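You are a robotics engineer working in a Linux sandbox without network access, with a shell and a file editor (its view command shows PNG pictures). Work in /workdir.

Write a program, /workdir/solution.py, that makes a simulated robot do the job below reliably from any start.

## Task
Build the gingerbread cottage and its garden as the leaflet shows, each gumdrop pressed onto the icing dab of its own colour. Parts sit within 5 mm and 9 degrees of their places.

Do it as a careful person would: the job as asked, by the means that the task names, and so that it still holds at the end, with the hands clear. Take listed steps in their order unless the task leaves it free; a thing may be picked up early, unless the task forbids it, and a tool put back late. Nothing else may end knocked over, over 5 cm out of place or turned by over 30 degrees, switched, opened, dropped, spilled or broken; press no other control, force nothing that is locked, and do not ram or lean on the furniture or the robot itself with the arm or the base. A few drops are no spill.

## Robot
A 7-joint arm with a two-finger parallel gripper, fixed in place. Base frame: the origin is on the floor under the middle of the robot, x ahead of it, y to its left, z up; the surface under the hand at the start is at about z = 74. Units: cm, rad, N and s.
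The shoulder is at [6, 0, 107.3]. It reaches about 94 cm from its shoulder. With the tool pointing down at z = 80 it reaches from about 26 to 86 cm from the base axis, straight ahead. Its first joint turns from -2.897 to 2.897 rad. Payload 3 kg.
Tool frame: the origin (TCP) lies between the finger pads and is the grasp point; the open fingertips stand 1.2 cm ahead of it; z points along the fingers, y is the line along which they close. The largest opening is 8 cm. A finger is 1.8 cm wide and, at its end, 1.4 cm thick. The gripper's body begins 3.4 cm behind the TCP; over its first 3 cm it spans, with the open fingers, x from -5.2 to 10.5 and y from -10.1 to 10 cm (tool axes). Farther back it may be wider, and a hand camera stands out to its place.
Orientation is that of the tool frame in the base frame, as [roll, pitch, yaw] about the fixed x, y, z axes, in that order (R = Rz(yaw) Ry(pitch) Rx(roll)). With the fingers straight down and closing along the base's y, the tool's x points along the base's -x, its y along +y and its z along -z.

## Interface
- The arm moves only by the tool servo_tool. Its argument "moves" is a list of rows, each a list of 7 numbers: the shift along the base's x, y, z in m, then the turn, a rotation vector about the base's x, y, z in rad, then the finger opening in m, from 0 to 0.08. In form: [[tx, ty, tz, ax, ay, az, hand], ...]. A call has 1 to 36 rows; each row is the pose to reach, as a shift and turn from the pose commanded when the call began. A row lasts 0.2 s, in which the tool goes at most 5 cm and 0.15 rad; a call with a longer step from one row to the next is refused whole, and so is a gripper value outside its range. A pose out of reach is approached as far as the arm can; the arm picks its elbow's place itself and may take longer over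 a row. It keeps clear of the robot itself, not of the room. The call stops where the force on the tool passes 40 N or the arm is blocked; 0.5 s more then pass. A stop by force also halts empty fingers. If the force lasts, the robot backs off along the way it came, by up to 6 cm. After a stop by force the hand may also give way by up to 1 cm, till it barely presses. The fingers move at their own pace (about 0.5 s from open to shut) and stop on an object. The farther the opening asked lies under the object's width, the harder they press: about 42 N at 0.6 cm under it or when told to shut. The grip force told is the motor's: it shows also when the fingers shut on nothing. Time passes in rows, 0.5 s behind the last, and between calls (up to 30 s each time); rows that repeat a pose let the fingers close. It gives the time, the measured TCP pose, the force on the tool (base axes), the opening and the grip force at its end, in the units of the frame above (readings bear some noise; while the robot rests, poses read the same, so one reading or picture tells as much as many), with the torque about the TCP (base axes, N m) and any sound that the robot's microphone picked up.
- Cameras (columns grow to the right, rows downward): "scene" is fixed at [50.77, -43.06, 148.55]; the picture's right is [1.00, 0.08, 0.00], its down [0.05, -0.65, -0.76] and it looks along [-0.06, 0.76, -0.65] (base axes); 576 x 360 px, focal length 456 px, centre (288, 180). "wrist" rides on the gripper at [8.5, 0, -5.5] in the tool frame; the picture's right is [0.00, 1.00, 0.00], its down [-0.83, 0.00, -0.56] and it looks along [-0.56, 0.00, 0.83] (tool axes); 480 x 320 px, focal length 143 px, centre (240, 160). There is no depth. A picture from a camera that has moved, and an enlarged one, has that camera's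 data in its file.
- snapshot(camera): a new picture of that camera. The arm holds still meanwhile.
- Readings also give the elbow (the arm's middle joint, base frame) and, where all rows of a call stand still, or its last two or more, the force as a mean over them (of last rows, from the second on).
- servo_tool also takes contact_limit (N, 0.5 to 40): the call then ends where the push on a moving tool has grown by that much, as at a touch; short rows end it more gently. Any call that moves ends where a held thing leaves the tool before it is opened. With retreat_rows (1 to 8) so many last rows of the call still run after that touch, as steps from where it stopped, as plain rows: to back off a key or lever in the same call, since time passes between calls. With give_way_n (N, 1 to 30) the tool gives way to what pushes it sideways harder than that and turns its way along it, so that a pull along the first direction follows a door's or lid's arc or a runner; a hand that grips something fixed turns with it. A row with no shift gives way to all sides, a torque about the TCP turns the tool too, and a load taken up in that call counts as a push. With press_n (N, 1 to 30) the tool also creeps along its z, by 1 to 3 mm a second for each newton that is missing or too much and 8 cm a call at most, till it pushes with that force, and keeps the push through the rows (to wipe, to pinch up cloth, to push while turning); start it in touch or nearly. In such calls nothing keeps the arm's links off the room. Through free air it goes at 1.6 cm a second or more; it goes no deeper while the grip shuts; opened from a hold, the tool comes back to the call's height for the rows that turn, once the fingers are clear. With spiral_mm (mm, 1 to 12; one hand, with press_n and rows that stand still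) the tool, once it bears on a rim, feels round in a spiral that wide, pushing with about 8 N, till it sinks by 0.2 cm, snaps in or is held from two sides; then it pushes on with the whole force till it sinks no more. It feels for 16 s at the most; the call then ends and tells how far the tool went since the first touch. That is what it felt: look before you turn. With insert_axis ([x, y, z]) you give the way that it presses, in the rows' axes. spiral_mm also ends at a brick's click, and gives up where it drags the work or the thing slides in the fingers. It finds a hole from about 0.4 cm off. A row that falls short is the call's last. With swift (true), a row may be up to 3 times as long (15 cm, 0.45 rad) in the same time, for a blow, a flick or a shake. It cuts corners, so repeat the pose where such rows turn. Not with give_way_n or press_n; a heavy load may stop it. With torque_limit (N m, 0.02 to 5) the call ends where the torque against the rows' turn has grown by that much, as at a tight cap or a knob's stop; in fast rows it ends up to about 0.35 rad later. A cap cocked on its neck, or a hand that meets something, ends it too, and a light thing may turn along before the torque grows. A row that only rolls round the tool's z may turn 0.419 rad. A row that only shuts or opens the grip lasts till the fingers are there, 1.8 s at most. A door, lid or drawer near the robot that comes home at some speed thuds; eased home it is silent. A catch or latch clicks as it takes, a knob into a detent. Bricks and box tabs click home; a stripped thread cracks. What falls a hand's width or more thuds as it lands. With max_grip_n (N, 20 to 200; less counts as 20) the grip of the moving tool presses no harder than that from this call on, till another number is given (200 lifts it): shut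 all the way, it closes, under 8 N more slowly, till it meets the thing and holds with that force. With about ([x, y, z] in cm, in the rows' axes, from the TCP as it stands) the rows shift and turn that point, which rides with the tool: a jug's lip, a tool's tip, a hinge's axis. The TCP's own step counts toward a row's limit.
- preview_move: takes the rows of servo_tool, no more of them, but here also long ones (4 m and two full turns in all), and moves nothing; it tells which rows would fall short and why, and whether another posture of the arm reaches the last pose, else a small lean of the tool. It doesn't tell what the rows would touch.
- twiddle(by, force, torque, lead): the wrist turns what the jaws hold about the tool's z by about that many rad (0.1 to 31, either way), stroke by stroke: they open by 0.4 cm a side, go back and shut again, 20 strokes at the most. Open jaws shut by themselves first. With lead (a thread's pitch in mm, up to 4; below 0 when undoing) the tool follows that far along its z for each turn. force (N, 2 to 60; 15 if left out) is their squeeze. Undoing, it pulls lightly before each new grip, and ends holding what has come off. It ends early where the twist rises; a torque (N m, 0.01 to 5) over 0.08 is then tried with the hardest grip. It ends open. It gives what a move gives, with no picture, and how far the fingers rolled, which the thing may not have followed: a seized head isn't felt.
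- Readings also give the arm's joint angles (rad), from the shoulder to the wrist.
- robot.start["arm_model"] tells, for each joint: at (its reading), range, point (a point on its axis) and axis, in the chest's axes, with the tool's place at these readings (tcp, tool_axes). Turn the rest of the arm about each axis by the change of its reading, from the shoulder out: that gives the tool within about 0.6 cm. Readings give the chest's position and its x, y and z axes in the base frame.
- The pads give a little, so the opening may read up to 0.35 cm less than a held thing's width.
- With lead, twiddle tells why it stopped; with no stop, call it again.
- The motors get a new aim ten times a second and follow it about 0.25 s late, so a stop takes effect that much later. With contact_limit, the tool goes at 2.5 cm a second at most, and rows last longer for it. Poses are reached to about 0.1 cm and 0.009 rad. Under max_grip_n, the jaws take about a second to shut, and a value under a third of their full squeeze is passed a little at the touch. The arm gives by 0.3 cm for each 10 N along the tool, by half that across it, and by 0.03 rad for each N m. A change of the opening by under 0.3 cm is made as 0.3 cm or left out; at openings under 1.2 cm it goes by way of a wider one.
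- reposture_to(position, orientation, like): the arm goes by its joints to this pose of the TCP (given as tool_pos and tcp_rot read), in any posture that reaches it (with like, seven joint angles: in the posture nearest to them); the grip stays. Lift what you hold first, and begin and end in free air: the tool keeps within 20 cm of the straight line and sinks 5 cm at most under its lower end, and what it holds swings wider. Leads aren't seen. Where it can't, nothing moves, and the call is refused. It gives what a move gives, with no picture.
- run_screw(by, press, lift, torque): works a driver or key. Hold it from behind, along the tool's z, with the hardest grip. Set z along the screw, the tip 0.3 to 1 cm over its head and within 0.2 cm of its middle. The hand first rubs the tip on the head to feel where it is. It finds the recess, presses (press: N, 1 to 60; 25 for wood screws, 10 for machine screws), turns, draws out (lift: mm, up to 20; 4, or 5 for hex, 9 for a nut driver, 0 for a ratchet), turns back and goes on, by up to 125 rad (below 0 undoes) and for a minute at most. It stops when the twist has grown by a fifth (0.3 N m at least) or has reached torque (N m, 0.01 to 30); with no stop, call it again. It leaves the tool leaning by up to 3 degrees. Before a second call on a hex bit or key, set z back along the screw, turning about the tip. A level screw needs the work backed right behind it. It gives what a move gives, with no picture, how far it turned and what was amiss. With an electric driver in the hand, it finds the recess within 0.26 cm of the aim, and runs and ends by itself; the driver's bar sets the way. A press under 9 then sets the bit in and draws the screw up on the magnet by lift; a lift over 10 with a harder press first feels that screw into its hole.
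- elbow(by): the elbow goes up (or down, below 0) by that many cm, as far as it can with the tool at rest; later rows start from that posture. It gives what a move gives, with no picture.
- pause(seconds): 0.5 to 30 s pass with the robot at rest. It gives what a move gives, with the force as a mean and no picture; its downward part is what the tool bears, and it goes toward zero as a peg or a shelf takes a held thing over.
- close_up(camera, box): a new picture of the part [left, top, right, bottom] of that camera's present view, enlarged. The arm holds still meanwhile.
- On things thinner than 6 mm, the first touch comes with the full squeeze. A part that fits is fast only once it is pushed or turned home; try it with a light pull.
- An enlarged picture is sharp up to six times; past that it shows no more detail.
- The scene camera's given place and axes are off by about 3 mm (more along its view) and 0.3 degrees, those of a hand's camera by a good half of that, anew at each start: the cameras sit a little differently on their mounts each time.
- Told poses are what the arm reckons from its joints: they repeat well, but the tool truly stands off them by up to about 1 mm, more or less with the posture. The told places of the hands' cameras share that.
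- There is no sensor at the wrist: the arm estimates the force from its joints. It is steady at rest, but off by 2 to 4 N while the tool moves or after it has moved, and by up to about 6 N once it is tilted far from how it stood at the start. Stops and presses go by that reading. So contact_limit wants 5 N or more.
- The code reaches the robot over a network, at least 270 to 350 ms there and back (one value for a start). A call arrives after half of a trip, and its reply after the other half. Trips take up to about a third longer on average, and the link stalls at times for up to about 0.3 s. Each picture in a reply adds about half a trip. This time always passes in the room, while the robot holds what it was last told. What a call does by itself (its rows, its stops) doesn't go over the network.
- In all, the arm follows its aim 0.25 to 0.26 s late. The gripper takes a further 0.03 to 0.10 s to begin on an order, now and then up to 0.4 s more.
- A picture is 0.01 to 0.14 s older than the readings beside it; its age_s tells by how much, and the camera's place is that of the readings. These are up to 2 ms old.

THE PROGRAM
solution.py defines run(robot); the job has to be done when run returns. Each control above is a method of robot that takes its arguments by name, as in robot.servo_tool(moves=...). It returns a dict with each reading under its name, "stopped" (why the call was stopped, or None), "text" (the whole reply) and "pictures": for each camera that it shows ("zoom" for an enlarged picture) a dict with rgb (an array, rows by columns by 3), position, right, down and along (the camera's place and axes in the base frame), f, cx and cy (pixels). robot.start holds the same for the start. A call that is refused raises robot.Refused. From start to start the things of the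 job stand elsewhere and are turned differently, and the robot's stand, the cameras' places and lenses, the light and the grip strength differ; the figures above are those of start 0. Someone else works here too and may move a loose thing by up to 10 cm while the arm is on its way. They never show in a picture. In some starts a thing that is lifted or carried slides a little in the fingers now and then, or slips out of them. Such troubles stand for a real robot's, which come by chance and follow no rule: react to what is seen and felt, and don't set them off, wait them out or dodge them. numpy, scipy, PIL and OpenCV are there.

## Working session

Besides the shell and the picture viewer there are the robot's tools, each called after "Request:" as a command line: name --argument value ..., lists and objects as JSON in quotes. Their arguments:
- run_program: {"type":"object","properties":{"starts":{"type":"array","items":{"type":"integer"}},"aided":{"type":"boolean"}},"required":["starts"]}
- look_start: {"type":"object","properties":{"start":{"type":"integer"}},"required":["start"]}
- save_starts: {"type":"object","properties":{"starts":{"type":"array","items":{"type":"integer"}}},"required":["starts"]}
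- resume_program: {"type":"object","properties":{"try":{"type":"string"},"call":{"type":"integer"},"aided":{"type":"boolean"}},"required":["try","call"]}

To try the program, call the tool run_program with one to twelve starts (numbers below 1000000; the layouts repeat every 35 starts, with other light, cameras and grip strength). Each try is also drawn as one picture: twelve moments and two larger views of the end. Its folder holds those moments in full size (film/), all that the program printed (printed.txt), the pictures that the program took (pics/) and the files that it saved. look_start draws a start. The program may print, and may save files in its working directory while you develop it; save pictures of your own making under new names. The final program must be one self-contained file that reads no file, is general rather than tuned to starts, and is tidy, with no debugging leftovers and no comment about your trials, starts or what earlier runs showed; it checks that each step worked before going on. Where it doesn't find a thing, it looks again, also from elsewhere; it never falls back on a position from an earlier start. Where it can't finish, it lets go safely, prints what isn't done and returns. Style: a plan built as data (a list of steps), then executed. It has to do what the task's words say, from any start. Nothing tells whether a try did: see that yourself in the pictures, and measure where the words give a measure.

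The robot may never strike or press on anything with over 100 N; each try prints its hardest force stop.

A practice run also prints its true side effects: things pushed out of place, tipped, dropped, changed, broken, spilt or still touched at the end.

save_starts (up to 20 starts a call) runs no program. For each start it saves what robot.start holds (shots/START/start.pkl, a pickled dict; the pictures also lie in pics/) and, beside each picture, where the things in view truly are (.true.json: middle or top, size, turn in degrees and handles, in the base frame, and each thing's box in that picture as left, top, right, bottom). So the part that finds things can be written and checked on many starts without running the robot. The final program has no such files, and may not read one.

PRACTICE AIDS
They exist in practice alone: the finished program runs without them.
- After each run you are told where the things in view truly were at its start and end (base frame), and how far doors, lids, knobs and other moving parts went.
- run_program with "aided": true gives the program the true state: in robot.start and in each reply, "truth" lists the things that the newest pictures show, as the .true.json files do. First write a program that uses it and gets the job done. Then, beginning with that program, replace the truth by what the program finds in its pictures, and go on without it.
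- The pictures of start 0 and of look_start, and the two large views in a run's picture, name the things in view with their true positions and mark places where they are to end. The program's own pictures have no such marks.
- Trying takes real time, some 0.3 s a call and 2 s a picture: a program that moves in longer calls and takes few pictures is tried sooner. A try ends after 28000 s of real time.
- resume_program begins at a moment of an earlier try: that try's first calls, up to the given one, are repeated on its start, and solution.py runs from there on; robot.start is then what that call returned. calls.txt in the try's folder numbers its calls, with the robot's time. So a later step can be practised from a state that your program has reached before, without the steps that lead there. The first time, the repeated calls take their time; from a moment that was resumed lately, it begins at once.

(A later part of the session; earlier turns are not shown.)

Request:
run_program --starts '[182,166,165,190,185,191]' --aided true

```text
start 182: the program ran to its end; ended at 628 s after 469 calls; force stops 0; side effects: gb tree0 broken; picture: runs/161_start182/film.png
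truly, at the start (base frame, cm): iced cake board middle [42.8, 43.3, 75.1], turned -51.0 degrees; gingerbread side wall middle [24.8, 60.1, 78.2], turned 39.0 degrees; doorway gable middle [20.1, 66.0, 79.7], turned 39.0 degrees; gingerbread roof panel middle [-1.6, 68.9, 75.0], turned -123.0 degrees; gingerbread fence middle [67.7, 30.5, 76.9], turned 41.0 degrees; gingerbread side wall middle [27.2, 57.1, 78.2], turned 39.0 degrees; window gable middle [22.4, 63.0, 79.7], turned 39.0 degrees; gingerbread roof panel middle [13.4, 79.7, 75.0], turned -24.0 degrees; gingerbread fence middle [70.1, 27.8, 76.9], turned 41.0 degrees; forked tree half middle [77.2, 19.6, 78.8], turned 41.0 degrees; pointed tree half middle [74.8, 22.4, 79.1], turned 41.0 degrees; red gingerbread door middle [72.5, 25.1, 77.3], turned 41.0 degrees; wafer roll middle [77.1, 8.7, 74.7], turned 158.0 degrees; red gumdrop middle [69.1, 3.1, 75.0], turned -178.0 degrees; yellow gumdrop middle [37.1, 25.6, 75.0], turned -160.0 degrees; green gumdrop middle [56.9, 13.6, 75.5], turned -89.0 degrees
truly, at the end (base frame, cm): iced cake board middle [42.8, 43.3, 75.1], turned -51.0 degrees; gingerbread side wall middle [24.7, 60.2, 78.2], turned 38.0 degrees; doorway gable middle [20.0, 66.2, 79.7], turned 38.0 degrees; gingerbread roof panel middle [-1.6, 68.9, 75.0], turned -123.0 degrees; gingerbread fence middle [67.6, 30.6, 76.9], turned 40.0 degrees; gingerbread side wall middle [27.0, 57.2, 78.2], turned 38.0 degrees; window gable middle [22.3, 63.2, 79.7], turned 38.0 degrees; gingerbread roof panel middle [13.4, 79.7, 75.0], turned -24.0 degrees; gingerbread fence middle [70.0, 27.9, 76.9], turned 40.0 degrees; forked tree half middle [-208.1, -2231.0, -5996.0], turned 38.0 degrees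; pointed tree half middle [74.8, 22.5, 79.1], turned 43.0 degrees; red gingerbread door middle [72.4, 25.2, 77.3], turned 41.0 degrees; wafer roll middle [77.1, 8.7, 74.7], turned 158.0 degrees; red gumdrop middle [69.1, 3.1, 75.0], turned -178.0 degrees; yellow gumdrop middle [37.1, 25.6, 75.0], turned -160.0 degrees; green gumdrop middle [56.9, 13.6, 75.5], turned -89.0 degrees

start 166: the program ran to its end; ended at 722 s after 487 calls; force stops 0; side effects: none; picture: runs/161_start166/film.png
truly, at the start (base frame, cm): iced cake board middle [46.8, 31.6, 75.1], turned 46.0 degrees; gingerbread side wall middle [33.9, 53.1, 78.2], turned 54.0 degrees; doorway gable middle [27.7, 57.5, 79.7], turned 54.0 degrees; gingerbread roof panel middle [20.4, 40.4, 75.0], turned 82.0 degrees; gingerbread fence middle [64.0, 24.8, 76.9], turned 46.0 degrees; gingerbread side wall middle [37.0, 50.9, 78.2], turned 54.0 degrees; window gable middle [30.8, 55.3, 79.7], turned 54.0 degrees; gingerbread roof panel middle [19.3, 66.7, 75.0], turned 9.0 degrees; gingerbread fence middle [66.6, 22.3, 76.9], turned 46.0 degrees; forked tree half middle [74.4, 14.8, 78.8], turned 46.0 degrees; pointed tree half middle [71.8, 17.3, 79.1], turned 46.0 degrees; red gingerbread door middle [69.2, 19.8, 77.3], turned 46.0 degrees; wafer roll middle [52.8, 2.3, 74.7], turned 110.0 degrees; red gumdrop middle [63.8, 12.9, 75.5], turned 71.0 degrees; yellow gumdrop middle [59.7, 15.9, 75.5], turned 91.0 degrees; green gumdrop middle [78.9, 9.2, 75.0], turned 172.0 degrees
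truly, at the end (base frame, cm): iced cake board middle [46.8, 31.6, 75.1], turned 46.0 degrees; gingerbread side wall middle [34.2, 53.0, 78.2], turned 56.0 degrees; doorway gable middle [28.0, 57.3, 79.7], turned 57.0 degrees; gingerbread roof panel middle [20.4, 40.4, 75.0], turned 82.0 degrees; gingerbread fence middle [64.3, 24.4, 76.9], turned 48.0 degrees; gingerbread side wall middle [37.3, 50.9, 78.2], turned 56.0 degrees; window gable middle [31.1, 55.1, 79.7], turned 56.0 degrees; gingerbread roof panel middle [19.3, 66.7, 75.0], turned 9.0 degrees; gingerbread fence middle [66.9, 21.9, 76.9], turned 48.0 degrees; forked tree half middle [74.7, 14.5, 78.8], turned 48.0 degrees; pointed tree half middle [72.1, 17.0, 79.1], turned 48.0 degrees; red gingerbread door middle [69.5, 19.4, 77.3], turned 48.0 degrees; wafer roll middle [52.8, 2.3, 74.7], turned 110.0 degrees; red gumdrop middle [63.8, 12.9, 75.5], turned 71.0 degrees; yellow gumdrop middle [59.7, 15.9, 75.5], turned 91.0 degrees; green gumdrop middle [78.9, 9.2, 75.0], turned 172.0 degrees

start 165: the program ran to its end; ended at 638 s after 471 calls; force stops 0; side effects: none; picture: runs/161_start165/film.png
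truly, at the start (base frame, cm): iced cake board middle [46.6, 54.2, 75.1], turned -39.0 degrees; gingerbread side wall middle [28.7, 70.6, 78.2], turned 47.0 degrees; doorway gable middle [23.2, 75.9, 79.7], turned 47.0 degrees; gingerbread roof panel middle [15.0, 58.2, 75.0], turned 57.0 degrees; gingerbread fence middle [63.2, 41.2, 76.9], turned 58.0 degrees; gingerbread side wall middle [31.5, 68.0, 78.2], turned 47.0 degrees; window gable middle [26.0, 73.3, 79.7], turned 47.0 degrees; gingerbread roof panel middle [7.0, 73.7, 75.0], turned -53.0 degrees; gingerbread fence middle [66.3, 39.3, 76.9], turned 58.0 degrees; forked tree half middle [75.5, 33.6, 78.8], turned 58.0 degrees; pointed tree half middle [72.4, 35.5, 79.1], turned 58.0 degrees; red gingerbread door middle [69.4, 37.4, 77.3], turned 58.0 degrees; wafer roll middle [63.5, 9.3, 74.7], turned -89.0 degrees; red gumdrop middle [37.4, 34.5, 75.0], turned -15.0 degrees; yellow gumdrop middle [29.6, 37.8, 75.0], turned -78.0 degrees; green gumdrop middle [55.6, 35.0, 75.5], turned 47.0 degrees
truly, at the end (base frame, cm): iced cake board middle [46.6, 54.2, 75.1], turned -39.0 degrees; gingerbread side wall middle [28.9, 70.4, 78.2], turned 46.0 degrees; doorway gable middle [23.4, 75.8, 79.7], turned 45.0 degrees; gingerbread roof panel middle [15.0, 58.2, 75.0], turned 57.0 degrees; gingerbread fence middle [63.9, 41.4, 76.9], turned 55.0 degrees; gingerbread side wall middle [31.6, 67.8, 78.2], turned 46.0 degrees; window gable middle [26.1, 73.1, 79.7], turned 45.0 degrees; gingerbread roof panel middle [7.0, 73.7, 75.0], turned -53.0 degrees; gingerbread fence middle [66.8, 39.4, 76.9], turned 55.0 degrees; forked tree half middle [75.8, 33.4, 78.8], turned 53.0 degrees; pointed tree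 half middle [72.8, 35.4, 79.1], turned 53.0 degrees; red gingerbread door middle [69.8, 37.4, 77.3], turned 56.0 degrees; wafer roll middle [63.5, 9.3, 74.7], turned -89.0 degrees; red gumdrop middle [37.4, 34.5, 75.0], turned -15.0 degrees; yellow gumdrop middle [29.6, 37.8, 75.0], turned -78.0 degrees; green gumdrop middle [55.6, 35.0, 75.5], turned 47.0 degrees

start 190: the program ran to its end; ended at 645 s after 478 calls; force stops 0; side effects: none; picture: runs/161_start190/film.png
truly, at the start (base frame, cm): iced cake board middle [36.5, 42.6, 75.1], turned 116.0 degrees; gingerbread side wall middle [24.0, 67.2, 78.2], turned 45.0 degrees; doorway gable middle [18.6, 72.6, 79.7], turned 45.0 degrees; gingerbread roof panel middle [12.0, 58.5, 75.0], turned 41.0 degrees; gingerbread fence middle [59.3, 35.5, 76.9], turned 45.0 degrees; gingerbread side wall middle [26.7, 64.6, 78.2], turned 45.0 degrees; window gable middle [21.3, 69.9, 79.7], turned 45.0 degrees; gingerbread roof panel middle [3.3, 77.4, 75.0], turned -100.0 degrees; gingerbread fence middle [61.8, 33.0, 76.9], turned 45.0 degrees; forked tree half middle [69.4, 25.3, 78.8], turned 45.0 degrees; pointed tree half middle [66.9, 27.9, 79.1], turned 45.0 degrees; red gingerbread door middle [64.3, 30.4, 77.3], turned 45.0 degrees; wafer roll middle [74.2, 14.5, 74.7], turned -41.0 degrees; red gumdrop middle [64.2, 13.8, 75.0], turned 164.0 degrees; yellow gumdrop middle [57.7, 13.2, 75.3], turned -112.0 degrees; green gumdrop middle [67.8, 38.5, 75.0], turned -53.0 degrees
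truly, at the end (base frame, cm): iced cake board middle [36.5, 42.6, 75.1], turned 116.0 degrees; gingerbread side wall middle [23.8, 67.3, 78.2], turned 45.0 degrees; doorway gable middle [18.5, 72.8, 79.7], turned 46.0 degrees; gingerbread roof panel middle [12.0, 58.5, 75.0], turned 41.0 degrees; gingerbread fence middle [59.3, 35.4, 76.9], turned 46.0 degrees; gingerbread side wall middle [26.6, 64.7, 78.2], turned 45.0 degrees; window gable middle [21.1, 70.0, 79.7], turned 46.0 degrees; gingerbread roof panel middle [3.3, 77.4, 75.0], turned -100.0 degrees; gingerbread fence middle [61.9, 32.8, 76.9], turned 45.0 degrees; forked tree half middle [69.5, 25.3, 78.8], turned 47.0 degrees; pointed tree half middle [67.0, 27.8, 79.1], turned 47.0 degrees; red gingerbread door middle [64.4, 30.3, 77.3], turned 45.0 degrees; wafer roll middle [74.2, 14.5, 74.7], turned -41.0 degrees; red gumdrop middle [64.2, 13.8, 75.0], turned 164.0 degrees; yellow gumdrop middle [57.7, 13.2, 75.3], turned -112.0 degrees; green gumdrop middle [67.8, 38.5, 75.0], turned -53.0 degrees

start 185: the program ran to its end; ended at 682 s after 483 calls; force stops 0; side effects: none; picture: runs/161_start185/film.png
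truly, at the start (base frame, cm): iced cake board middle [52.9, -3.9, 75.1], turned 15.0 degrees; gingerbread side wall middle [65.4, 21.4, 78.2], turned 11.0 degrees; doorway gable middle [63.9, 28.8, 79.7], turned 11.0 degrees; gingerbread roof panel middle [47.5, 44.9, 75.0], turned 154.0 degrees; gingerbread fence middle [62.9, -31.6, 76.9], turned 5.0 degrees; gingerbread side wall middle [66.1, 17.7, 78.2], turned 11.0 degrees; window gable middle [64.6, 25.1, 79.7], turned 11.0 degrees; gingerbread roof panel middle [44.7, 24.3, 75.0], turned -116.0 degrees; gingerbread fence middle [63.2, -35.2, 76.9], turned 5.0 degrees; forked tree half middle [64.0, -45.9, 78.8], turned 5.0 degrees; pointed tree half middle [63.8, -42.3, 79.1], turned 5.0 degrees; red gingerbread door middle [63.5, -38.7, 77.3], turned 5.0 degrees; wafer roll middle [39.2, -29.3, 74.7], turned -167.0 degrees; red gumdrop middle [51.2, -26.9, 75.5], turned -154.0 degrees; yellow gumdrop middle [77.1, -31.1, 75.0], turned -33.0 degrees; green gumdrop middle [72.3, -24.5, 75.0], turned 178.0 degrees
truly, at the end (base frame, cm): iced cake board middle [52.9, -3.9, 75.1], turned 15.0 degrees; gingerbread side wall middle [65.4, 21.3, 78.2], turned 11.0 degrees; doorway gable middle [63.9, 28.7, 79.7], turned 11.0 degrees; gingerbread roof panel middle [47.5, 44.9, 75.0], turned 154.0 degrees; gingerbread fence middle [62.8, -31.5, 76.9], turned 5.0 degrees; gingerbread side wall middle [66.1, 17.6, 78.2], turned 11.0 degrees; window gable middle [64.7, 25.0, 79.7], turned 12.0 degrees; gingerbread roof panel middle [44.7, 24.3, 75.0], turned -116.0 degrees; gingerbread fence middle [63.2, -35.1, 76.9], turned 5.0 degrees; forked tree half middle [64.1, -45.8, 78.8], turned 7.0 degrees; pointed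 tree half middle [63.8, -42.3, 79.1], turned 7.0 degrees; red gingerbread door middle [63.4, -38.6, 77.3], turned 5.0 degrees; red gumdrop middle [51.2, -26.9, 75.5], turned -154.0 degrees; yellow gumdrop middle [77.1, -31.1, 75.0], turned -33.0 degrees; green gumdrop middle [72.3, -24.5, 75.0], turned 178.0 degrees; purple gumdrop middle [40.0, -44.4, 75.0], turned 144.0 degrees

start 191: the program ran to its end; ended at 656 s after 488 calls; force stops 0; side effects: none; picture: runs/161_start191/film.png
truly, at the start (base frame, cm): iced cake board middle [34.5, 39.3, 75.1], turned -131.0 degrees; gingerbread side wall middle [18.6, 64.7, 78.2], turned 34.0 degrees; doorway gable middle [14.3, 71.0, 79.7], turned 34.0 degrees; gingerbread roof panel middle [7.5, 51.3, 75.0], turned -13.0 degrees; gingerbread fence middle [59.9, 30.8, 76.9], turned 59.0 degrees; gingerbread side wall middle [20.8, 61.6, 78.2], turned 34.0 degrees; window gable middle [16.5, 67.9, 79.7], turned 34.0 degrees; gingerbread roof panel middle [-4.2, 67.1, 75.0], turned -131.0 degrees; gingerbread fence middle [63.0, 28.9, 76.9], turned 59.0 degrees; forked tree half middle [72.3, 23.3, 78.8], turned 59.0 degrees; pointed tree half middle [69.2, 25.2, 79.1], turned 59.0 degrees; red gingerbread door middle [66.1, 27.0, 77.3], turned 59.0 degrees; wafer roll middle [58.6, 19.4, 75.2], turned -127.0 degrees; red gumdrop middle [52.8, 33.4, 75.0], turned -118.0 degrees; yellow gumdrop middle [56.5, 15.0, 75.5], turned 128.0 degrees; green gumdrop middle [41.2, 15.2, 75.0], turned -112.0 degrees
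truly, at the end (base frame, cm): iced cake board middle [34.5, 39.3, 75.1], turned -131.0 degrees; gingerbread side wall middle [18.7, 64.6, 78.2], turned 34.0 degrees; doorway gable middle [14.5, 70.9, 79.7], turned 34.0 degrees; gingerbread roof panel middle [7.5, 51.3, 75.0], turned -13.0 degrees; gingerbread fence middle [60.8, 30.6, 76.9], turned 57.0 degrees; gingerbread side wall middle [20.8, 61.4, 78.2], turned 34.0 degrees; window gable middle [16.6, 67.7, 79.7], turned 34.0 degrees; gingerbread roof panel middle [-4.2, 67.1, 75.0], turned -131.0 degrees; gingerbread fence middle [63.8, 28.7, 76.9], turned 57.0 degrees; forked tree half middle [72.9, 22.8, 78.8], turned 56.0 degrees; pointed tree half middle [69.9, 24.8, 79.1], turned 55.0 degrees; red gingerbread door middle [66.8, 26.7, 77.3], turned 57.0 degrees; wafer roll middle [58.6, 19.4, 75.2], turned -127.0 degrees; red gumdrop middle [52.8, 33.4, 75.0], turned -118.0 degrees; yellow gumdrop middle [56.5, 15.0, 75.5], turned 128.0 degrees; green gumdrop middle [41.2, 15.2, 75.0], turned -112.0 degrees
```

```bash
cd /workdir; for d in runs/161_*; do echo $d; cat $d/stat.txt; grep -A3 EXC $d/log.txt; done
```

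```text
runs/161_start165
wall    0.6/5.8 0.59/4.8 0.6/5.2 0.6/5.1 0.6/5.0
wall    0.6/5.4 0.6/5.4 0.6/5.5 0.6/5.0 0.6/5.1
window  0.6/4.9 0.6/5.3 0.6/4.9 0.6/5.4 0.6/5.3
doorwa  0.6/5.2 0.6/4.5 0.6/4.6 0.62/5.2 0.6/5.0
door    0.57/4.3 0.57/4.7 0.57/4.1 0.57/5.3 0.57/4.3
forked  0.6/5.1 0.6/5.3 0.6/5.5 0.6/5.0 0.6/5.2
pointe  0.59/5.1 0.6/5.1 0.59/4.8 0.59/4.7 0.59/5.0
fence   0.6/5.4 0.6/5.3 0.6/5.7 0.6/5.1 0.6/4.8
fence   0.6/5.0 0.6/5.5 0.6/5.0 0.6/5.3 0.6/5.2
runs/161_start166
wall    0.6/9.0 0.6/8.2 0.6/8.9 0.6/8.6 0.6/8.3
wall    0.6/8.3 0.6/8.1 0.6/8.5 0.6/8.9 0.6/8.7
window  0.6/8.8 0.6/8.3 0.6/8.3 0.6/8.8 0.6/9.1
doorwa  0.6/8.9 0.6/8.1 0.6/8.6 0.6/8.7 0.6/8.6
door    0.57/7.2 0.57/7.5 0.57/7.3 0.57/7.4 0.57/7.4
forked  0.6/8.3 0.6/8.9 0.6/8.6 0.6/8.4 0.6/8.6
pointe  0.6/8.3 0.6/7.8 0.6/8.8 0.6/8.4 0.6/8.1
fence   0.6/8.2 0.6/8.3 0.6/8.3 0.6/8.2 0.6/8.6
fence   0.6/8.9 0.6/8.9 0.6/8.7 0.6/8.1 0.6/8.3
runs/161_start182
wall    0.59/8.8 0.59/8.9 0.59/9.2 0.59/8.7 0.59/8.1
wall    0.59/8.7 0.59/8.7 0.59/8.3 0.59/8.9 0.59/8.6
window  0.59/9.0 0.59/8.5 0.59/8.3 0.59/8.0 0.59/8.5
doorwa  0.59/8.5 0.59/8.7 0.59/9.1 0.59/9.1 0.59/8.6
door    0.57/7.6 0.57/7.4 0.57/7.8 0.57/7.7 0.57/7.6
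forked  0.59/9.1 0.59/8.3 0.59/9.0 X the fingers missed the forked tree
pointe  0.59/7.9 0.59/8.1 0.59/8.5 0.59/8.9 0.59/8.9
fence   0.59/8.6 0.59/8.9 0.59/9.0 0.59/8.1 0.59/8.5
fence   0.59/9.0 0.59/8.7 0.59/8.8 0.59/8.7 0.59/9.2
runs/161_start185
wall    0.61/5.5 0.61/5.3 0.61/5.8 0.61/5.6 0.61/5.8
wall    0.61/5.6 0.61/5.5 0.61/6.0 0.61/5.7 0.61/5.9
window  0.61/5.2 0.61/5.6 0.61/6.0 0.61/5.8 0.61/6.0
doorwa  0.61/6.4 0.61/5.9 0.61/5.9 0.61/5.2 0.61/5.6
door    0.57/5.0 0.57/5.2 0.57/4.7 0.57/4.9 0.57/5.1
forked  0.61/5.7 0.61/5.8 0.61/5.6 0.61/5.3 0.61/5.5
pointe  0.61/5.6 0.61/5.4 0.61/5.3 0.61/5.7 0.61/5.6
fence   0.61/5.5 0.61/5.4 0.61/6.1 0.61/5.6 0.61/5.8
fence   0.61/5.6 0.61/6.0 0.61/5.3 0.61/5.8 0.61/5.3
runs/161_start190
wall    0.59/5.3 0.59/5.0 0.59/5.2 0.59/4.9 0.59/5.4
wall    0.59/5.1 0.59/4.6 0.59/5.1 0.59/5.4 0.59/4.9
window  0.59/5.1 0.59/5.0 0.59/5.2 0.59/4.2 0.59/5.0
doorwa  0.59/4.9 0.59/5.1 0.59/5.4 0.59/4.8 0.59/5.0
door    0.59/4.7 0.59/4.9 0.59/4.6 0.59/4.8 0.59/4.5
forked  0.59/4.5 0.59/5.1 0.59/5.2 0.59/5.3 0.59/5.3
pointe  0.59/4.8 0.59/5.0 0.59/5.4 0.59/4.8 0.59/4.7
fence   0.59/5.5 0.59/4.9 0.59/5.4 0.59/4.7 0.59/4.8
fence   0.59/5.6 0.59/4.9 0.59/5.5 0.59/4.8 0.59/5.1
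runs/161_start191
wall    0.61/6.4 0.61/5.9 0.61/6.0 0.61/6.0 0.61/6.4
wall    0.61/5.8 0.61/6.5 0.61/6.5 0.61/6.8 0.61/6.0
window  0.61/5.8 0.61/6.2 0.61/5.5 0.61/6.2 0.61/6.2
doorwa  0.61/5.9 0.61/5.8 0.61/6.1 0.61/6.4 0.61/6.0
door    0.57/5.3 0.57/5.6 0.57/5.2 0.57/6.0 0.57/4.9
forked  0.61/6.0 0.61/5.5 0.61/6.4 0.61/5.8 0.61/6.2
pointe  0.61/5.8 0.61/6.3 0.61/5.8 0.61/6.0 0.61/6.2
fence   0.61/6.3 0.61/6.0 0.61/6.3 0.61/6.3 0.61/6.3
fence   0.61/6.1 0.61/5.5 0.61/5.5 0.61/5.8 0.61/6.1
```

```bash
cd /workdir && cat mk.sh && wc -l src/* && cat src/a_core.py
```

```text
#!/bin/sh
cd /workdir; cat src/*.py dev/main.py $1 > solution.py; python3 -m py_compile solution.py && python3 -m pyflakes solution.py 2>/dev/null; true
  225 src/a_core.py
  177 src/b_shapes.py
  270 src/c_view.py
  280 src/d_scene.py
  106 src/e_plan.py
  467 src/f_build.py
 1525 total
import contextlib
import itertools
from collections import namedtuple

import cv2
import numpy as np
from scipy import ndimage
from scipy.spatial import cKDTree
from scipy.spatial.transform import Rotation

TABLE = 74.0
UP = np.array([0.0, 0.0, 1.0])


class Trouble(Exception):
    """Something didn't go as it should."""


# ------------------------------------------------------------------ poses (4 x 4, cm)

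def pose(at=(0, 0, 0), turn=(0, 0, 0)):
    T = np.eye(4)
    T[:3, :3] = cv2.Rodrigues(np.array(turn, float))[0]
    T[:3, 3] = at
    return T


def shift(x=0.0, y=0.0, z=0.0):
    return pose((x, y, z))


def rot(x=0.0, y=0.0, z=0.0):
    return pose(turn=(x, y, z))


def inv(T):
    U = np.eye(4)
    U[:3, :3] = T[:3, :3].T
    U[:3, 3] = -T[:3, :3].T @ T[:3, 3]
    return U


def apply(T, points):
    return np.asarray(points, float) @ T[:3, :3].T + T[:3, 3]


def rotvec(T):
    return Rotation.from_matrix(T[:3, :3]).as_rotvec()


def yaw_of(T):
    return np.arctan2(T[1, 0], T[0, 0])


def wrap(angle):
    return (angle + np.pi) % (2 * np.pi) - np.pi


def unit(v):
    return v / np.maximum(np.linalg.norm(v, axis=-1, keepdims=True), 1e-9)


def lean(tool):
    """How far the fingers point away from straight down."""
    return np.arctan2(np.hypot(*tool[:2, 2]), -tool[2, 2])


def hand_down(heading, tilt=0.0):
    """Fingers down, the camera looking along heading; tilt swings the fingers that way."""
    return rot(z=heading) @ rot(y=np.pi - tilt)


# ------------------------------------------------------------------ the arm

class Arm:
    """Kinematics and motion. Keeps the commanded pose, from which the rows count."""

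    def __init__(self, robot):
        self.robot = robot
        start, model = robot.start, robot.start["arm_model"]
        chest = shift(*start["chest position"])
        chest[:3, :3] = np.array(start["chest axes"]).T
        self.points = apply(chest, model["point"])
        self.axes = unit(np.array(model["axis"]) @ chest[:3, :3].T)
        self.zero = np.array(model["at"])
        self.limits = np.array(model["range"])
        self.shoulder = self.points[0]
        self.read(start)
        self.home = self.tool.copy()
        self.aim = self.tool.copy()
        self.opening = 8.0
        self.heard = ""
        self.trust = 0.0

    def read(self, reply):
        self.reply = reply
        self.tool = shift(*reply["tool_pos"])
        self.tool[:3, :3] = Rotation.from_euler("xyz", reply["tcp_rot"]).as_matrix()
        self.joints = np.array(reply["joint angles"])
        self.force = np.array(reply["contact_force"])
        self.gap, self.grip_force = reply["finger_gap"], reply["finger_force"]

    def rebase(self, seen):
        """Brings the commanded pose in line with the finer pose that comes with a picture."""
        position = self.trust * self.aim[:3, 3] + (1 - self.trust) * seen[:3, 3]
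        self.aim = seen.copy()
        self.aim[:3, 3] = position
        self.trust = 0.4

    def azimuth(self, point):
        return np.arctan2(point[1] - self.shoulder[1], point[0] - self.shoulder[0])

    def radius(self, point):
        return np.hypot(*(point[:2] - self.shoulder[:2]))

    def polar(self, azimuth, radius, z):
        return np.array([*(self.shoulder[:2] + radius * np.array([np.cos(azimuth), np.sin(azimuth)])), z])

    def forward(self, q):
        """The tool's pose, the joints' points and their axes at the angles q."""
        T, points, axes = np.eye(4), [], []
        for point, axis, angle in zip(self.points, self.axes, q - self.zero):
            points.append(apply(T, point))
            axes.append(T[:3, :3] @ axis)
            step = pose(turn=axis * angle)
            step[:3, 3] = point - step[:3, :3] @ point
            T = T @ step
        return T @ self.home, np.array(points), np.array(axes)

    def solve(self, T, margin=0.12):
        """Elbow-up joint angles for the pose T, or None if it needs a joint within margin of its stop or a stretched arm."""
        azimuth = self.azimuth(T[:3, 3])
        middle = self.limits[6].mean()
        roll = middle + wrap(azimuth - np.arctan2(-T[0, 1], T[1, 1]) - middle)
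        q = np.array([azimuth, 0.5, 0.0, 1.6, 0.0, 1.0, roll])
        low, high = self.limits[:, 0] + margin, self.limits[:, 1] - margin
        low[3] = 0.53 + margin
        for _ in range(40):
            now, points, axes = self.forward(q)
            error = np.r_[T[:3, 3] - now[:3, 3], 30 * rotvec(T @ inv(now))]
            if np.abs(error).max() < 0.05:
                q[6] = middle + wrap(q[6] - middle)
                return q if low[6] < q[6] < high[6] else None
            J = np.c_[np.cross(axes, now[:3, 3] - points), 30 * axes].T
            step = J.T @ np.linalg.solve(J @ J.T + 2 * np.eye(6), error)
            q += step * min(1, 0.5 / np.abs(step).max())
            q[:6] = np.clip(q[:6], low[:6], high[:6])
        return None

    def line(self, start, end, step=4.0, swing=0.13):
        """Poses along the straight way from start to end."""
        way, turn = end[:3, 3] - start[:3, 3], rotvec(end @ inv(start))
        count = int(max(1, np.ceil(np.linalg.norm(way) / step), np.ceil(np.linalg.norm(turn) / swing)))
        poses = []
        for share in np.arange(1, count + 1) / count:
            T = pose(turn=turn * share) @ start
            T[:3, 3] = start[:3, 3] + way * share
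            poses.append(T)
        return poses

    def arc(self, start, end, joints, inward):
        """Poses round the shoulder from start to end, rolling the way that leads to the joint angles."""
        (a, lean_a, heading_a), (b, lean_b, heading_b) = (self.stance(T) for T in (start, end))
        b[0] = a[0] + wrap(b[0] - a[0])
        likely = b[0] - a[0] - (0 if joints is None else joints[6] - self.joints[6])
        spin = likely + wrap(heading_b - heading_a - likely)
        length = np.linalg.norm((b - a) * [max(a[1], b[1]), 1, 1]) + 3 * inward
        turning = abs(spin) + np.linalg.norm(lean_b - lean_a) + abs(b[0] - a[0] - spin) * max(lean(start), lean(end))
        count = int(np.ceil(max(length / 3.6, turning / 0.125)))
        poses = []
        for share in [*(np.arange(count) + 0.5) / max(count, 1), 1]:
            azimuth, radius, z = a + (b - a) * share
            tip = rot(z=azimuth)[:3, :3] @ (lean_a + (lean_b - lean_a) * share)
            at = self.polar(azimuth, radius - inward * np.sin(np.pi * share), z)
            poses.append(pose(at, tip) @ hand_down(heading_a + spin * share))
        return poses

    def stance(self, T):
        """A pose as its azimuth, radius and height, the turn that tips it (in axes that turn with the azimuth), its heading."""
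        tip = unit(np.cross(-UP, T[:3, 2])) * lean(T)
        azimuth = self.azimuth(T[:3, 3])
        return (np.array([azimuth, self.radius(T[:3, 3]), T[2, 3]]), rot(z=-azimuth)[:3, :3] @ tip,
                yaw_of(pose(turn=-tip) @ T) + np.pi)

    def follow(self, poses, **options):
        """Sends the poses as rows. Returns why the arm stopped, or None."""
        poses = list(poses)
        while poses:
            rows = []
            while poses and len(rows) < 36:
                turn = rotvec(poses[0] @ inv(self.aim))
                if rows and np.linalg.norm(turn) > 2.9:
                    break
                last = poses.pop(0)
                rows.append([*(last[:3, 3] - self.aim[:3, 3]) / 100, *turn, self.opening / 100])
            self.read(self.robot.servo_tool(moves=[[float(v) for v in row] for row in rows], **options))
            self.heard += "".join(line for line in self.reply["text"].splitlines() if "heard" in line)
            astray = np.linalg.norm(self.tool[:3, 3] - last[:3, 3]) > 1.0 + 0.08 * np.linalg.norm(self.force)
            if self.reply["stopped"] or astray:
                self.aim, self.trust = self.tool.copy(), 0.0
                return self.reply["stopped"] or "fell short"
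            if np.abs(last - self.aim).max() > 2:
                self.trust = 0.0
            self.aim = last
        return None

    def move(self, *ends, step=4.0, swing=0.13, **options):
        poses = [self.aim]
        for end in ends:
            poses += self.line(poses[-1], end, step, swing)
        return self.follow(poses[1:], **options)

    def twisted(self):
        """Whether the elbow has wandered off sideways or the wrist has flipped over."""
        return abs(self.joints[2]) > 0.6 or abs(self.joints[4]) > 1.3

    def reposture(self, T, joints):
        angles = Rotation.from_matrix(T[:3, :3]).as_euler("xyz")
        self.read(self.robot.reposture_to(position=T[:3, 3].tolist(), orientation=angles.tolist(), like=joints.tolist()))
        self.aim, self.trust = self.tool.copy(), 0.0

    def jaws(self, opening):
        self.opening = opening
        self.follow([self.aim])
        return self.gap
```

```bash
cd /workdir && cat src/e_plan.py && cat src/b_shapes.py
```

```text
# ------------------------------------------------------------------ the plan

Grip = namedtuple("Grip", "holds opening squeeze width turns")
# depth: how far the part sinks in; play: how far the hand may end short; corner: the one that enters a slot first
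Way = namedtuple("Way", "entry descent depth play corner press", defaults=(0.0, 0.7, None, False))
# onto: the biscuits that the part locks into, if they are still free to lean
Step = namedtuple("Step", "part goal way onto", defaults=(None,))

LEANS = np.arange(-5, 6) * 0.15


def holds(xs, zs, headings=(np.pi,), tilts=LEANS, rolls=(0,), cost=0.0, off_centre=0.015, shallow=0.3):
    """Poses of the tool in a part's axes, with the pads' middle at x, z; the first of each is the best liked."""
    return [(cost + off_centre * x ** 2 + shallow * (z - zs[0]) + 2 * abs(roll),
             shift(x, 0, z) @ hand_down(heading, tilt) @ rot(x=roll) @ shift(z=-0.3))
            for x, z, heading, tilt, roll in itertools.product(xs, zs, headings, tilts, rolls)]


def by_faces(xs, zs, opening=1.5, ends=()):
    options = [hold for places, tilts in ((xs, LEANS), (ends, LEANS / 4))
               for hold in holds(places, zs, (np.pi, 0), tilts, off_centre=0.25, shallow=1.3)]
    return Grip(options, opening, 0.49, 0.6, 2)


def by_sweet():
    """Holds on a roof panel's middle sweet, as deep as they can be with the fingertips 2 mm off the panel."""
    return [hold for heading, tilts, cost in ((np.pi, np.r_[LEANS - 0.05, LEANS + 0.05], 0.0), (np.pi / 2, LEANS, 0.3))
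            for tilt in tilts for hold in holds([0], [0.8 + 0.9 * (np.cos(tilt) + abs(np.sin(tilt)))], [heading], [tilt], cost=cost)]


# squeeze: the opening that is asked for to grip (a biscuit bears no more than the lightest grip);
# width: of the part between the jaws; turns: the ways round in which it is the same
GRIPS = {
    "wall": by_faces([0], [6.35]),
    "window gable": by_faces([0], [8.7, 9.2]),
    "doorway gable": by_faces([0], [8.7, 9.2]),
    "door": by_faces([0, 0.6, -0.6], [4.7, 5.0, 5.25], 1.3),
    "forked tree": by_faces([0], [7.2, 7.6]),
    "pointed tree": by_faces([0], [8.2]),
    "fence": by_faces([0, 0.75, -0.75, 1.5, -1.5, 2.2, -2.2], [3.0, 3.3, 3.6, 3.9], ends=[2.8, -2.8]),
    "roof": Grip(by_sweet(), 2.5, 1.44, 1.66, 2),
    "wafer": Grip(holds([0, 2.5, -2.5, 4.5, -4.5], [1.12, 1.35], rolls=(0, 0.13, -0.13, 0.24, -0.24)), 2.4, 1.2, 1.4, 2),
    **{colour + " gumdrop": Grip(holds([0], [1.42, 1.65]), 3.2, 1.75, 2.0, 24) for colour in DABS},
}


def into_slot(shape, goal):
    """One corner of the foot enters first and is pushed against the slot's end, which guides the other corner in.

    The part drops the last bit, as bending snaps it.
    """
    reach = np.abs(shape.cloud[shape.cloud[:, 2] < 0.1, 0]).max()
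    slant = np.clip(0.3 / reach, 0.08, 0.22)

    def corner(inward, height, tilt):
        return goal @ shift(reach - inward, 0, height) @ rot(y=tilt) @ shift(-reach)

    descent = [corner(0.3, 0.6, slant), corner(-0.2, 0.6, slant), corner(-0.25, 0.55, 0.65 * slant),
               corner(-0.3, 0.45, 0.3 * slant), goal @ shift(0.3, 0, 0.33) @ rot(y=-0.12 / shape.high[2])]
    return Way(corner(0.3, 1.35, slant), descent, 1.0, 0.125, np.array([reach, 0, 0]))


def over_notches(top, depth):
    """Down from above the other biscuits' top; at depth the notches begin to close round the biscuits."""
    def way(_, goal):
        return Way(shift(z=top + 0.8) @ goal, [shift(z=depth + 0.3) @ goal, shift(z=0.2) @ goal], depth, 1.0)

    return way


def onto_rests(_, goal):
    return Way(shift(z=1.7) @ goal, [shift(z=0.22) @ goal])


def onto_icing(_, goal):
    return Way(shift(z=1.2) @ goal, [shift(z=0.05) @ goal], press=True)


def slot(index):
    x, y, half_x, half_y = SLOTS[index]
    return shift(x, y, -1.0) @ rot(z=np.pi / 2 * (half_y > half_x))


def roof(side):
    """A panel on the gables' slopes, against the stops at the eaves."""
    return HOUSE @ rot(z=side) @ shift(6.56, 0, 4.48) @ rot(y=np.radians(40)) @ shift(-4.15)


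HOUSE = shift(-4.5, 3.5)
PLAN = [
    Step("wall", slot(0), into_slot),
    Step("wall", slot(1), into_slot),
    Step("window gable", HOUSE @ shift(y=4.8), over_notches(5.9, 2.9), "wall"),
    Step("doorway gable", HOUSE @ shift(y=-4.8), over_notches(5.9, 2.9)),
    Step("door", slot(2), into_slot),
    Step("roof", roof(0), onto_rests),
    Step("roof", roof(np.pi), onto_rests),
    Step("wafer", HOUSE @ shift(z=9.9) @ rot(z=np.pi / 2), onto_rests),
    Step("forked tree", slot(3), into_slot),
    Step("pointed tree", slot(3) @ shift(z=1.0) @ rot(z=np.pi / 2), over_notches(7.0, 3.4), "forked tree"),
    Step("fence", slot(4), into_slot),
    Step("fence", slot(5), into_slot),
    *(Step(colour + " gumdrop", shift(*DABS[colour], 0.3), onto_icing) for colour in ("red", "yellow", "green", "purple")),
]


# ------------------------------------------------------------------ shapes

class Prism:
    """An outline in the x-y plane of `frame`, drawn out along its z from low to high."""

    def __init__(self, colour, outline, low, high, frame=np.eye(4)):
        outline = np.array(outline, float)
        ahead = np.roll(outline, -1, 0)
        if (outline[:, 0] * ahead[:, 1] - outline[:, 1] * ahead[:, 0]).sum() < 0:
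            outline = outline[::-1]
        self.colour, self.outline, self.low, self.high, self.frame = colour, outline, low, high, frame
        self.sides = np.roll(outline, -1, 0) - outline
        self.rings = apply(frame, [[[x, y, z] for x, y in outline] for z in (low, high)])

    def placed(self, T):
        return Prism(self.colour, self.outline, self.low, self.high, T @ self.frame)

    def edges(self, pitch):
        """Points along the edges, each with the edge's direction and its two faces' normals."""
        normals = unit(np.c_[self.sides[:, 1], -self.sides[:, 0], np.zeros(len(self.sides))]) @ self.frame[:3, :3].T
        axis, rows = self.frame[:3, 2], []
        for k, normal in enumerate(normals):
            (a, b), (c, d) = self.rings[:, k], self.rings[:, (k + 1) % len(normals)]
            for start, end, other in ((a, c, -axis), (b, d, axis), (a, b, normals[k - 1])):
                length = np.linalg.norm(end - start)
                if length > 0.22:
                    count = max(1, round(length / pitch))
                    for share in (np.arange(count) + 1) / (count + 1):
                        rows.append([start + share * (end - start), (end - start) / length, normal, other])
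        return np.reshape(rows, (-1, 4, 3))

    def cloud(self, pitch=0.7):
        """Points over both ends and the edges, for clearances."""
        low, high = self.outline.min(0), self.outline.max(0)
        grid = np.mgrid[low[0] + 0.2:high[0]:1.5 * pitch, low[1] + 0.2:high[1]:1.5 * pitch].reshape(2, -1).T
        grid = grid[self.contains(grid)]
        ends = [apply(self.frame, np.c_[grid, np.full(len(grid), z)]) for z in (self.low, self.high)]
        return np.concatenate([*self.rings, self.edges(pitch)[:, 0], *ends])

    def crossings(self, a, b):
        way, to = (b - a)[:, None], self.outline[None] - a[:, None]
        det = way[..., 0] * self.sides[:, 1] - way[..., 1] * self.sides[:, 0] + 1e-12
        t = (to[..., 0] * self.sides[:, 1] - to[..., 1] * self.sides[:, 0]) / det
        s = (to[..., 0] * way[..., 1] - to[..., 1] * way[..., 0]) / det
        return ((t >= 0) & (t < 1) & (s >= 0) & (s < 1)).sum(1)

    def contains(self, points):
        return self.crossings(points, points + [313.7, 171.3]) % 2 == 1

    def hides(self, eye, points):
        """Which of the points can't be seen from eye because of this prism."""
        back = inv(self.frame)
        eye, way = apply(back, eye), apply(back, points) - apply(back, eye)
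        ends = (np.array([[self.low], [self.high]]) - eye[2]) / (way[:, 2] + 1e-12)
        near, far = np.maximum(ends.min(0), 0), np.minimum(ends.max(0), 1)
        a, b = (eye[:2] + way[:, :2] * np.clip(t, 0, 1)[:, None] for t in (near, far))
        return (near < far) & ((self.crossings(a, b) > 0) | self.contains(a))


class Shape:
    """Prisms, the first one lowest, and marks: points on edges that show in a picture."""

    def __init__(self, prisms, marks=None, pitch=0.3):
        self.prisms = prisms
        marks = marks or [(prism.colour, prism.edges(pitch)) for prism in prisms]
        self.marks = np.concatenate([rows for _, rows in marks])
        self.colours = np.concatenate([[colour] * len(rows) for colour, rows in marks])
        self.cloud = np.concatenate([prism.cloud() for prism in prisms])
        self.low, self.high = self.cloud.min(0), self.cloud.max(0)
        self.middle = (self.low + self.high) / 2

    def placed(self, T):
        return [prism.placed(T) for prism in self.prisms]


def rectangle(x0, x1, y0, y1):
    return [(x0, y0), (x1, y0), (x1, y1), (x0, y1)]


def block(colour, x0, x1, y0, y1, z0, z1):
    return Prism(colour, rectangle(x0, x1, y0, y1), z0, z1)


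def circle(radius, x=0.0, y=0.0, count=16):
    angles = np.arange(count) * 2 * np.pi / count
    return np.c_[x + radius * np.cos(angles), y + radius * np.sin(angles)]


def plate(colour, half):
    """An upright biscuit, given by the right half of its outline, with its foot's middle at the origin."""
    outline = half + [(-x, z) for x, z in half[::-1] if x]
    return Shape([Prism(colour, outline, -0.3, 0.3, rot(x=np.pi / 2))], pitch=0.2)


def notch(x, mouth, floor):
    lip = mouth + np.sign(floor - mouth) * 0.28
    return [(x - 0.53, mouth), (x - 0.34, lip), (x - 0.34, floor), (x + 0.34, floor), (x + 0.34, lip), (x + 0.53, mouth)]


def gumdrop(colour):
    """A stack of discs; its marks lie on the smooth skin, with normals a little to either side."""
    profile = np.array([(1.02, 0), (1.01, 0.4), (1.0, 0.8), (0.98, 1.25), (0.88, 1.54), (0.7, 1.78), (0.37, 1.92), (0, 1.95)])
    discs = [Prism(colour, circle(r1), z0, z1) for (_, z0), (r1, z1) in zip(profile[:-2], profile[1:])]
    rows = []
    for k, (radius, z) in enumerate(profile[:-1]):
        below = np.array([0, -1.0]) if k == 0 else unit((profile[k] - profile[k - 1])[::-1] * [1, -1])
        above = unit((profile[k + 1] - profile[k])[::-1] * [1, -1])
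        for angle in np.arange(32) * np.pi / 16:
            turn, side = rot(z=angle)[:3, :3], np.pi / 32
            rows.append(np.array([[radius, 0, z], [0, 1, 0], [below[0], 0, below[1]], [above[0], 0, above[1]]]) @ turn.T)
            middle, along = (profile[k] + profile[k + 1]) / 2, unit(profile[k + 1] - profile[k])
            rows.append(np.array([[middle[0], 0, middle[1]], [along[0], 0, along[1]],
                                  [above[0], -side, above[1]], [above[0], side, above[1]]]) @ turn.T)
    return Shape(discs, [(colour, np.array(rows))])


def rim(prism, pitch, side):
    """Marks round the prism's top that count as an outline from anywhere above; side is -1 round a hole."""
    rows = prism.edges(pitch)
    rows = rows[rows[:, 3, 2] > 0.5]
    rows[:, 2] = 0.01 * side * rows[:, 2] - UP
    return rows


def board():
    """The cake board, with the middle of its iced top at the origin."""
    slots = [block("dark", x - a, x + a, y - b, y + b, -0.01, 0) for x, y, a, b in SLOTS]
    dabs = [Prism(colour, circle(1.21, x, y, 24), 0, 0.2) for colour, (x, y) in DABS.items()]
    marks = [("white", rim(slot, 0.3, -1)) for slot in slots] + [(dab.colour, dab.edges(0.4)) for dab in dabs]
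    marks.append(("foil", rim(block("foil", -14.48, 14.48, -11.98, 11.98, -1.21, -1.2), 1.2, 1)))
    return Shape([block("white", -14, 14, -11.5, 11.5, -2, -0.01)] + slots + dabs, marks)


SLOTS = [(-8.7, 3.5, 0.33, 6.46), (-0.3, 3.5, 0.33, 6.46), (-6.1, -3.4, 0.33, 1.26),
         (9.0, 5.5, 1.46, 0.33), (-10.0, -9.5, 3.06, 0.33), (1.2, -9.5, 3.06, 0.33)]
DABS = {"red": (2.5, -5.2), "yellow": (7.0, -3.0), "green": (7.5, -8.0), "purple": (11.6, -5.2)}
GABLE = notch(4.2, 0, 3.1) + [(5.8, 0), (5.8, 2.8), (6.67, 3.35), (7.78, 4.62), (7.22, 5.1), (6.56, 4.48), (0.2, 9.8)]
BOUGHS = [(1.4, 1.2), (3.2, 1.2), (1.8, 3.4), (2.6, 3.4), (1.35, 5.4), (1.9, 5.4)]
SHAPES = {
    "board": board(),
    "wall": plate("biscuit", [(6.4, 0), (6.4, 6.9)] + notch(4.8, 6.9, 3.9)[::-1]),
    "window gable": plate("biscuit", GABLE),
    "doorway gable": plate("biscuit", [(0, 4.3), (0.92, 3.92), (1.3, 3.0), (1.3, 0)] + GABLE),
    "door": plate("red", [(1.2, 0), (1.2, 3.9), (1.11, 4.36), (0.85, 4.75), (0.46, 5.01), (0, 5.1)]),
    "forked tree": plate("fir", [(1.4, 0)] + [(x, z + 1) for x, z in BOUGHS] + [(0.95, 8)] + notch(0, 8, 4.4)[:2:-1]),
    "pointed tree": plate("fir", notch(0, 0, 3.6)[3:] + [(1.4, 0)] + BOUGHS + [(0, 8.6)]),
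    "fence": plate("biscuit", [(3, 0), (3, 3.4), (2.25, 4.2), (1.5, 3.4), (0.75, 4.2), (0, 3.4)]),
    "roof": Shape([block("biscuit", -4.15, 4.15, -6.4, 6.4, 0, 0.6)]
                  + [block("pink", -0.83, 0.83, y - 0.83, y + 0.83, 0.6, 2.0) for y in (-4, 0, 4)]),
    "wafer": Shape([Prism("wafer", circle(0.7), -6, 6, shift(z=0.7) @ rot(y=np.pi / 2))]),
    "big rack": Shape([block("dark", -6.45, 6.45, -8.0, 8.0, 0, 2.0)]),
    "small rack": Shape([block("dark", -3.7, 3.7, -8.9, 8.9, 0, 2.0)]),
    "leaflet": Shape([Prism("paper", rectangle(-21, 21, 0, 29.7), -0.3, 0, rot(x=1.09))], pitch=1.0),
    **{colour + " gumdrop": gumdrop(colour) for colour in DABS},
}
RACKS = {
    "big rack": [("wall", -5.7), ("wall", -1.9), ("window gable", 1.9), ("doorway gable", 5.7)],
    "small rack": [("forked tree", -7.2), ("pointed tree", -3.6), ("door", 0), ("fence", 3.6), ("fence", 7.2)],
}


def hand_boxes(gap):
    """The hand as boxes (x0, x1, y0, y1, z0, z1) in the tool's frame: fingers first."""
    finger = [(0.9, 0, 1.4, -0.7, 1.2), (1.0, 0.7, 1.8, -1.3, -0.7), (1.0, 1.0, 2.2, -1.9, -1.3), (1.1, 1.1, 2.6, -3.4, -1.9)]
    boxes = [(-x, x, *sorted((side * (gap / 2 + a), side * (gap / 2 + b))), z0, z1)
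             for x, a, b, z0, z1 in finger for side in (-1, 1)]
    return np.array(boxes + [(-2.0, 2.0, -10.1, 10.1, -6.0, -3.4), (-3.0, 3.0, -10.3, 10.3, -11, -6.0),
                             (-5.3, -2.0, -2.5, 2.5, -7.0, -3.4), (6.8, 10.7, -1.6, 1.6, -9.5, -4.6),
                             (2.0, 7.0, -1.0, 1.0, -9.5, -6.5), (-6.0, 6.0, -6.0, 6.0, -28, -10.5)])


def pads(gap):
    """The two dark finger pads in the tool's frame."""
    outline = [(-0.9, -0.6), (0.9, -0.6), (0.9, 0.88), (0.58, 1.2), (-0.58, 1.2), (-0.9, 0.88)]
    return Shape([Prism("dark", outline, low, low + 0.95, rot(x=np.pi / 2)) for low in (gap / 2, -gap / 2 - 0.95)], pitch=0.15)
```

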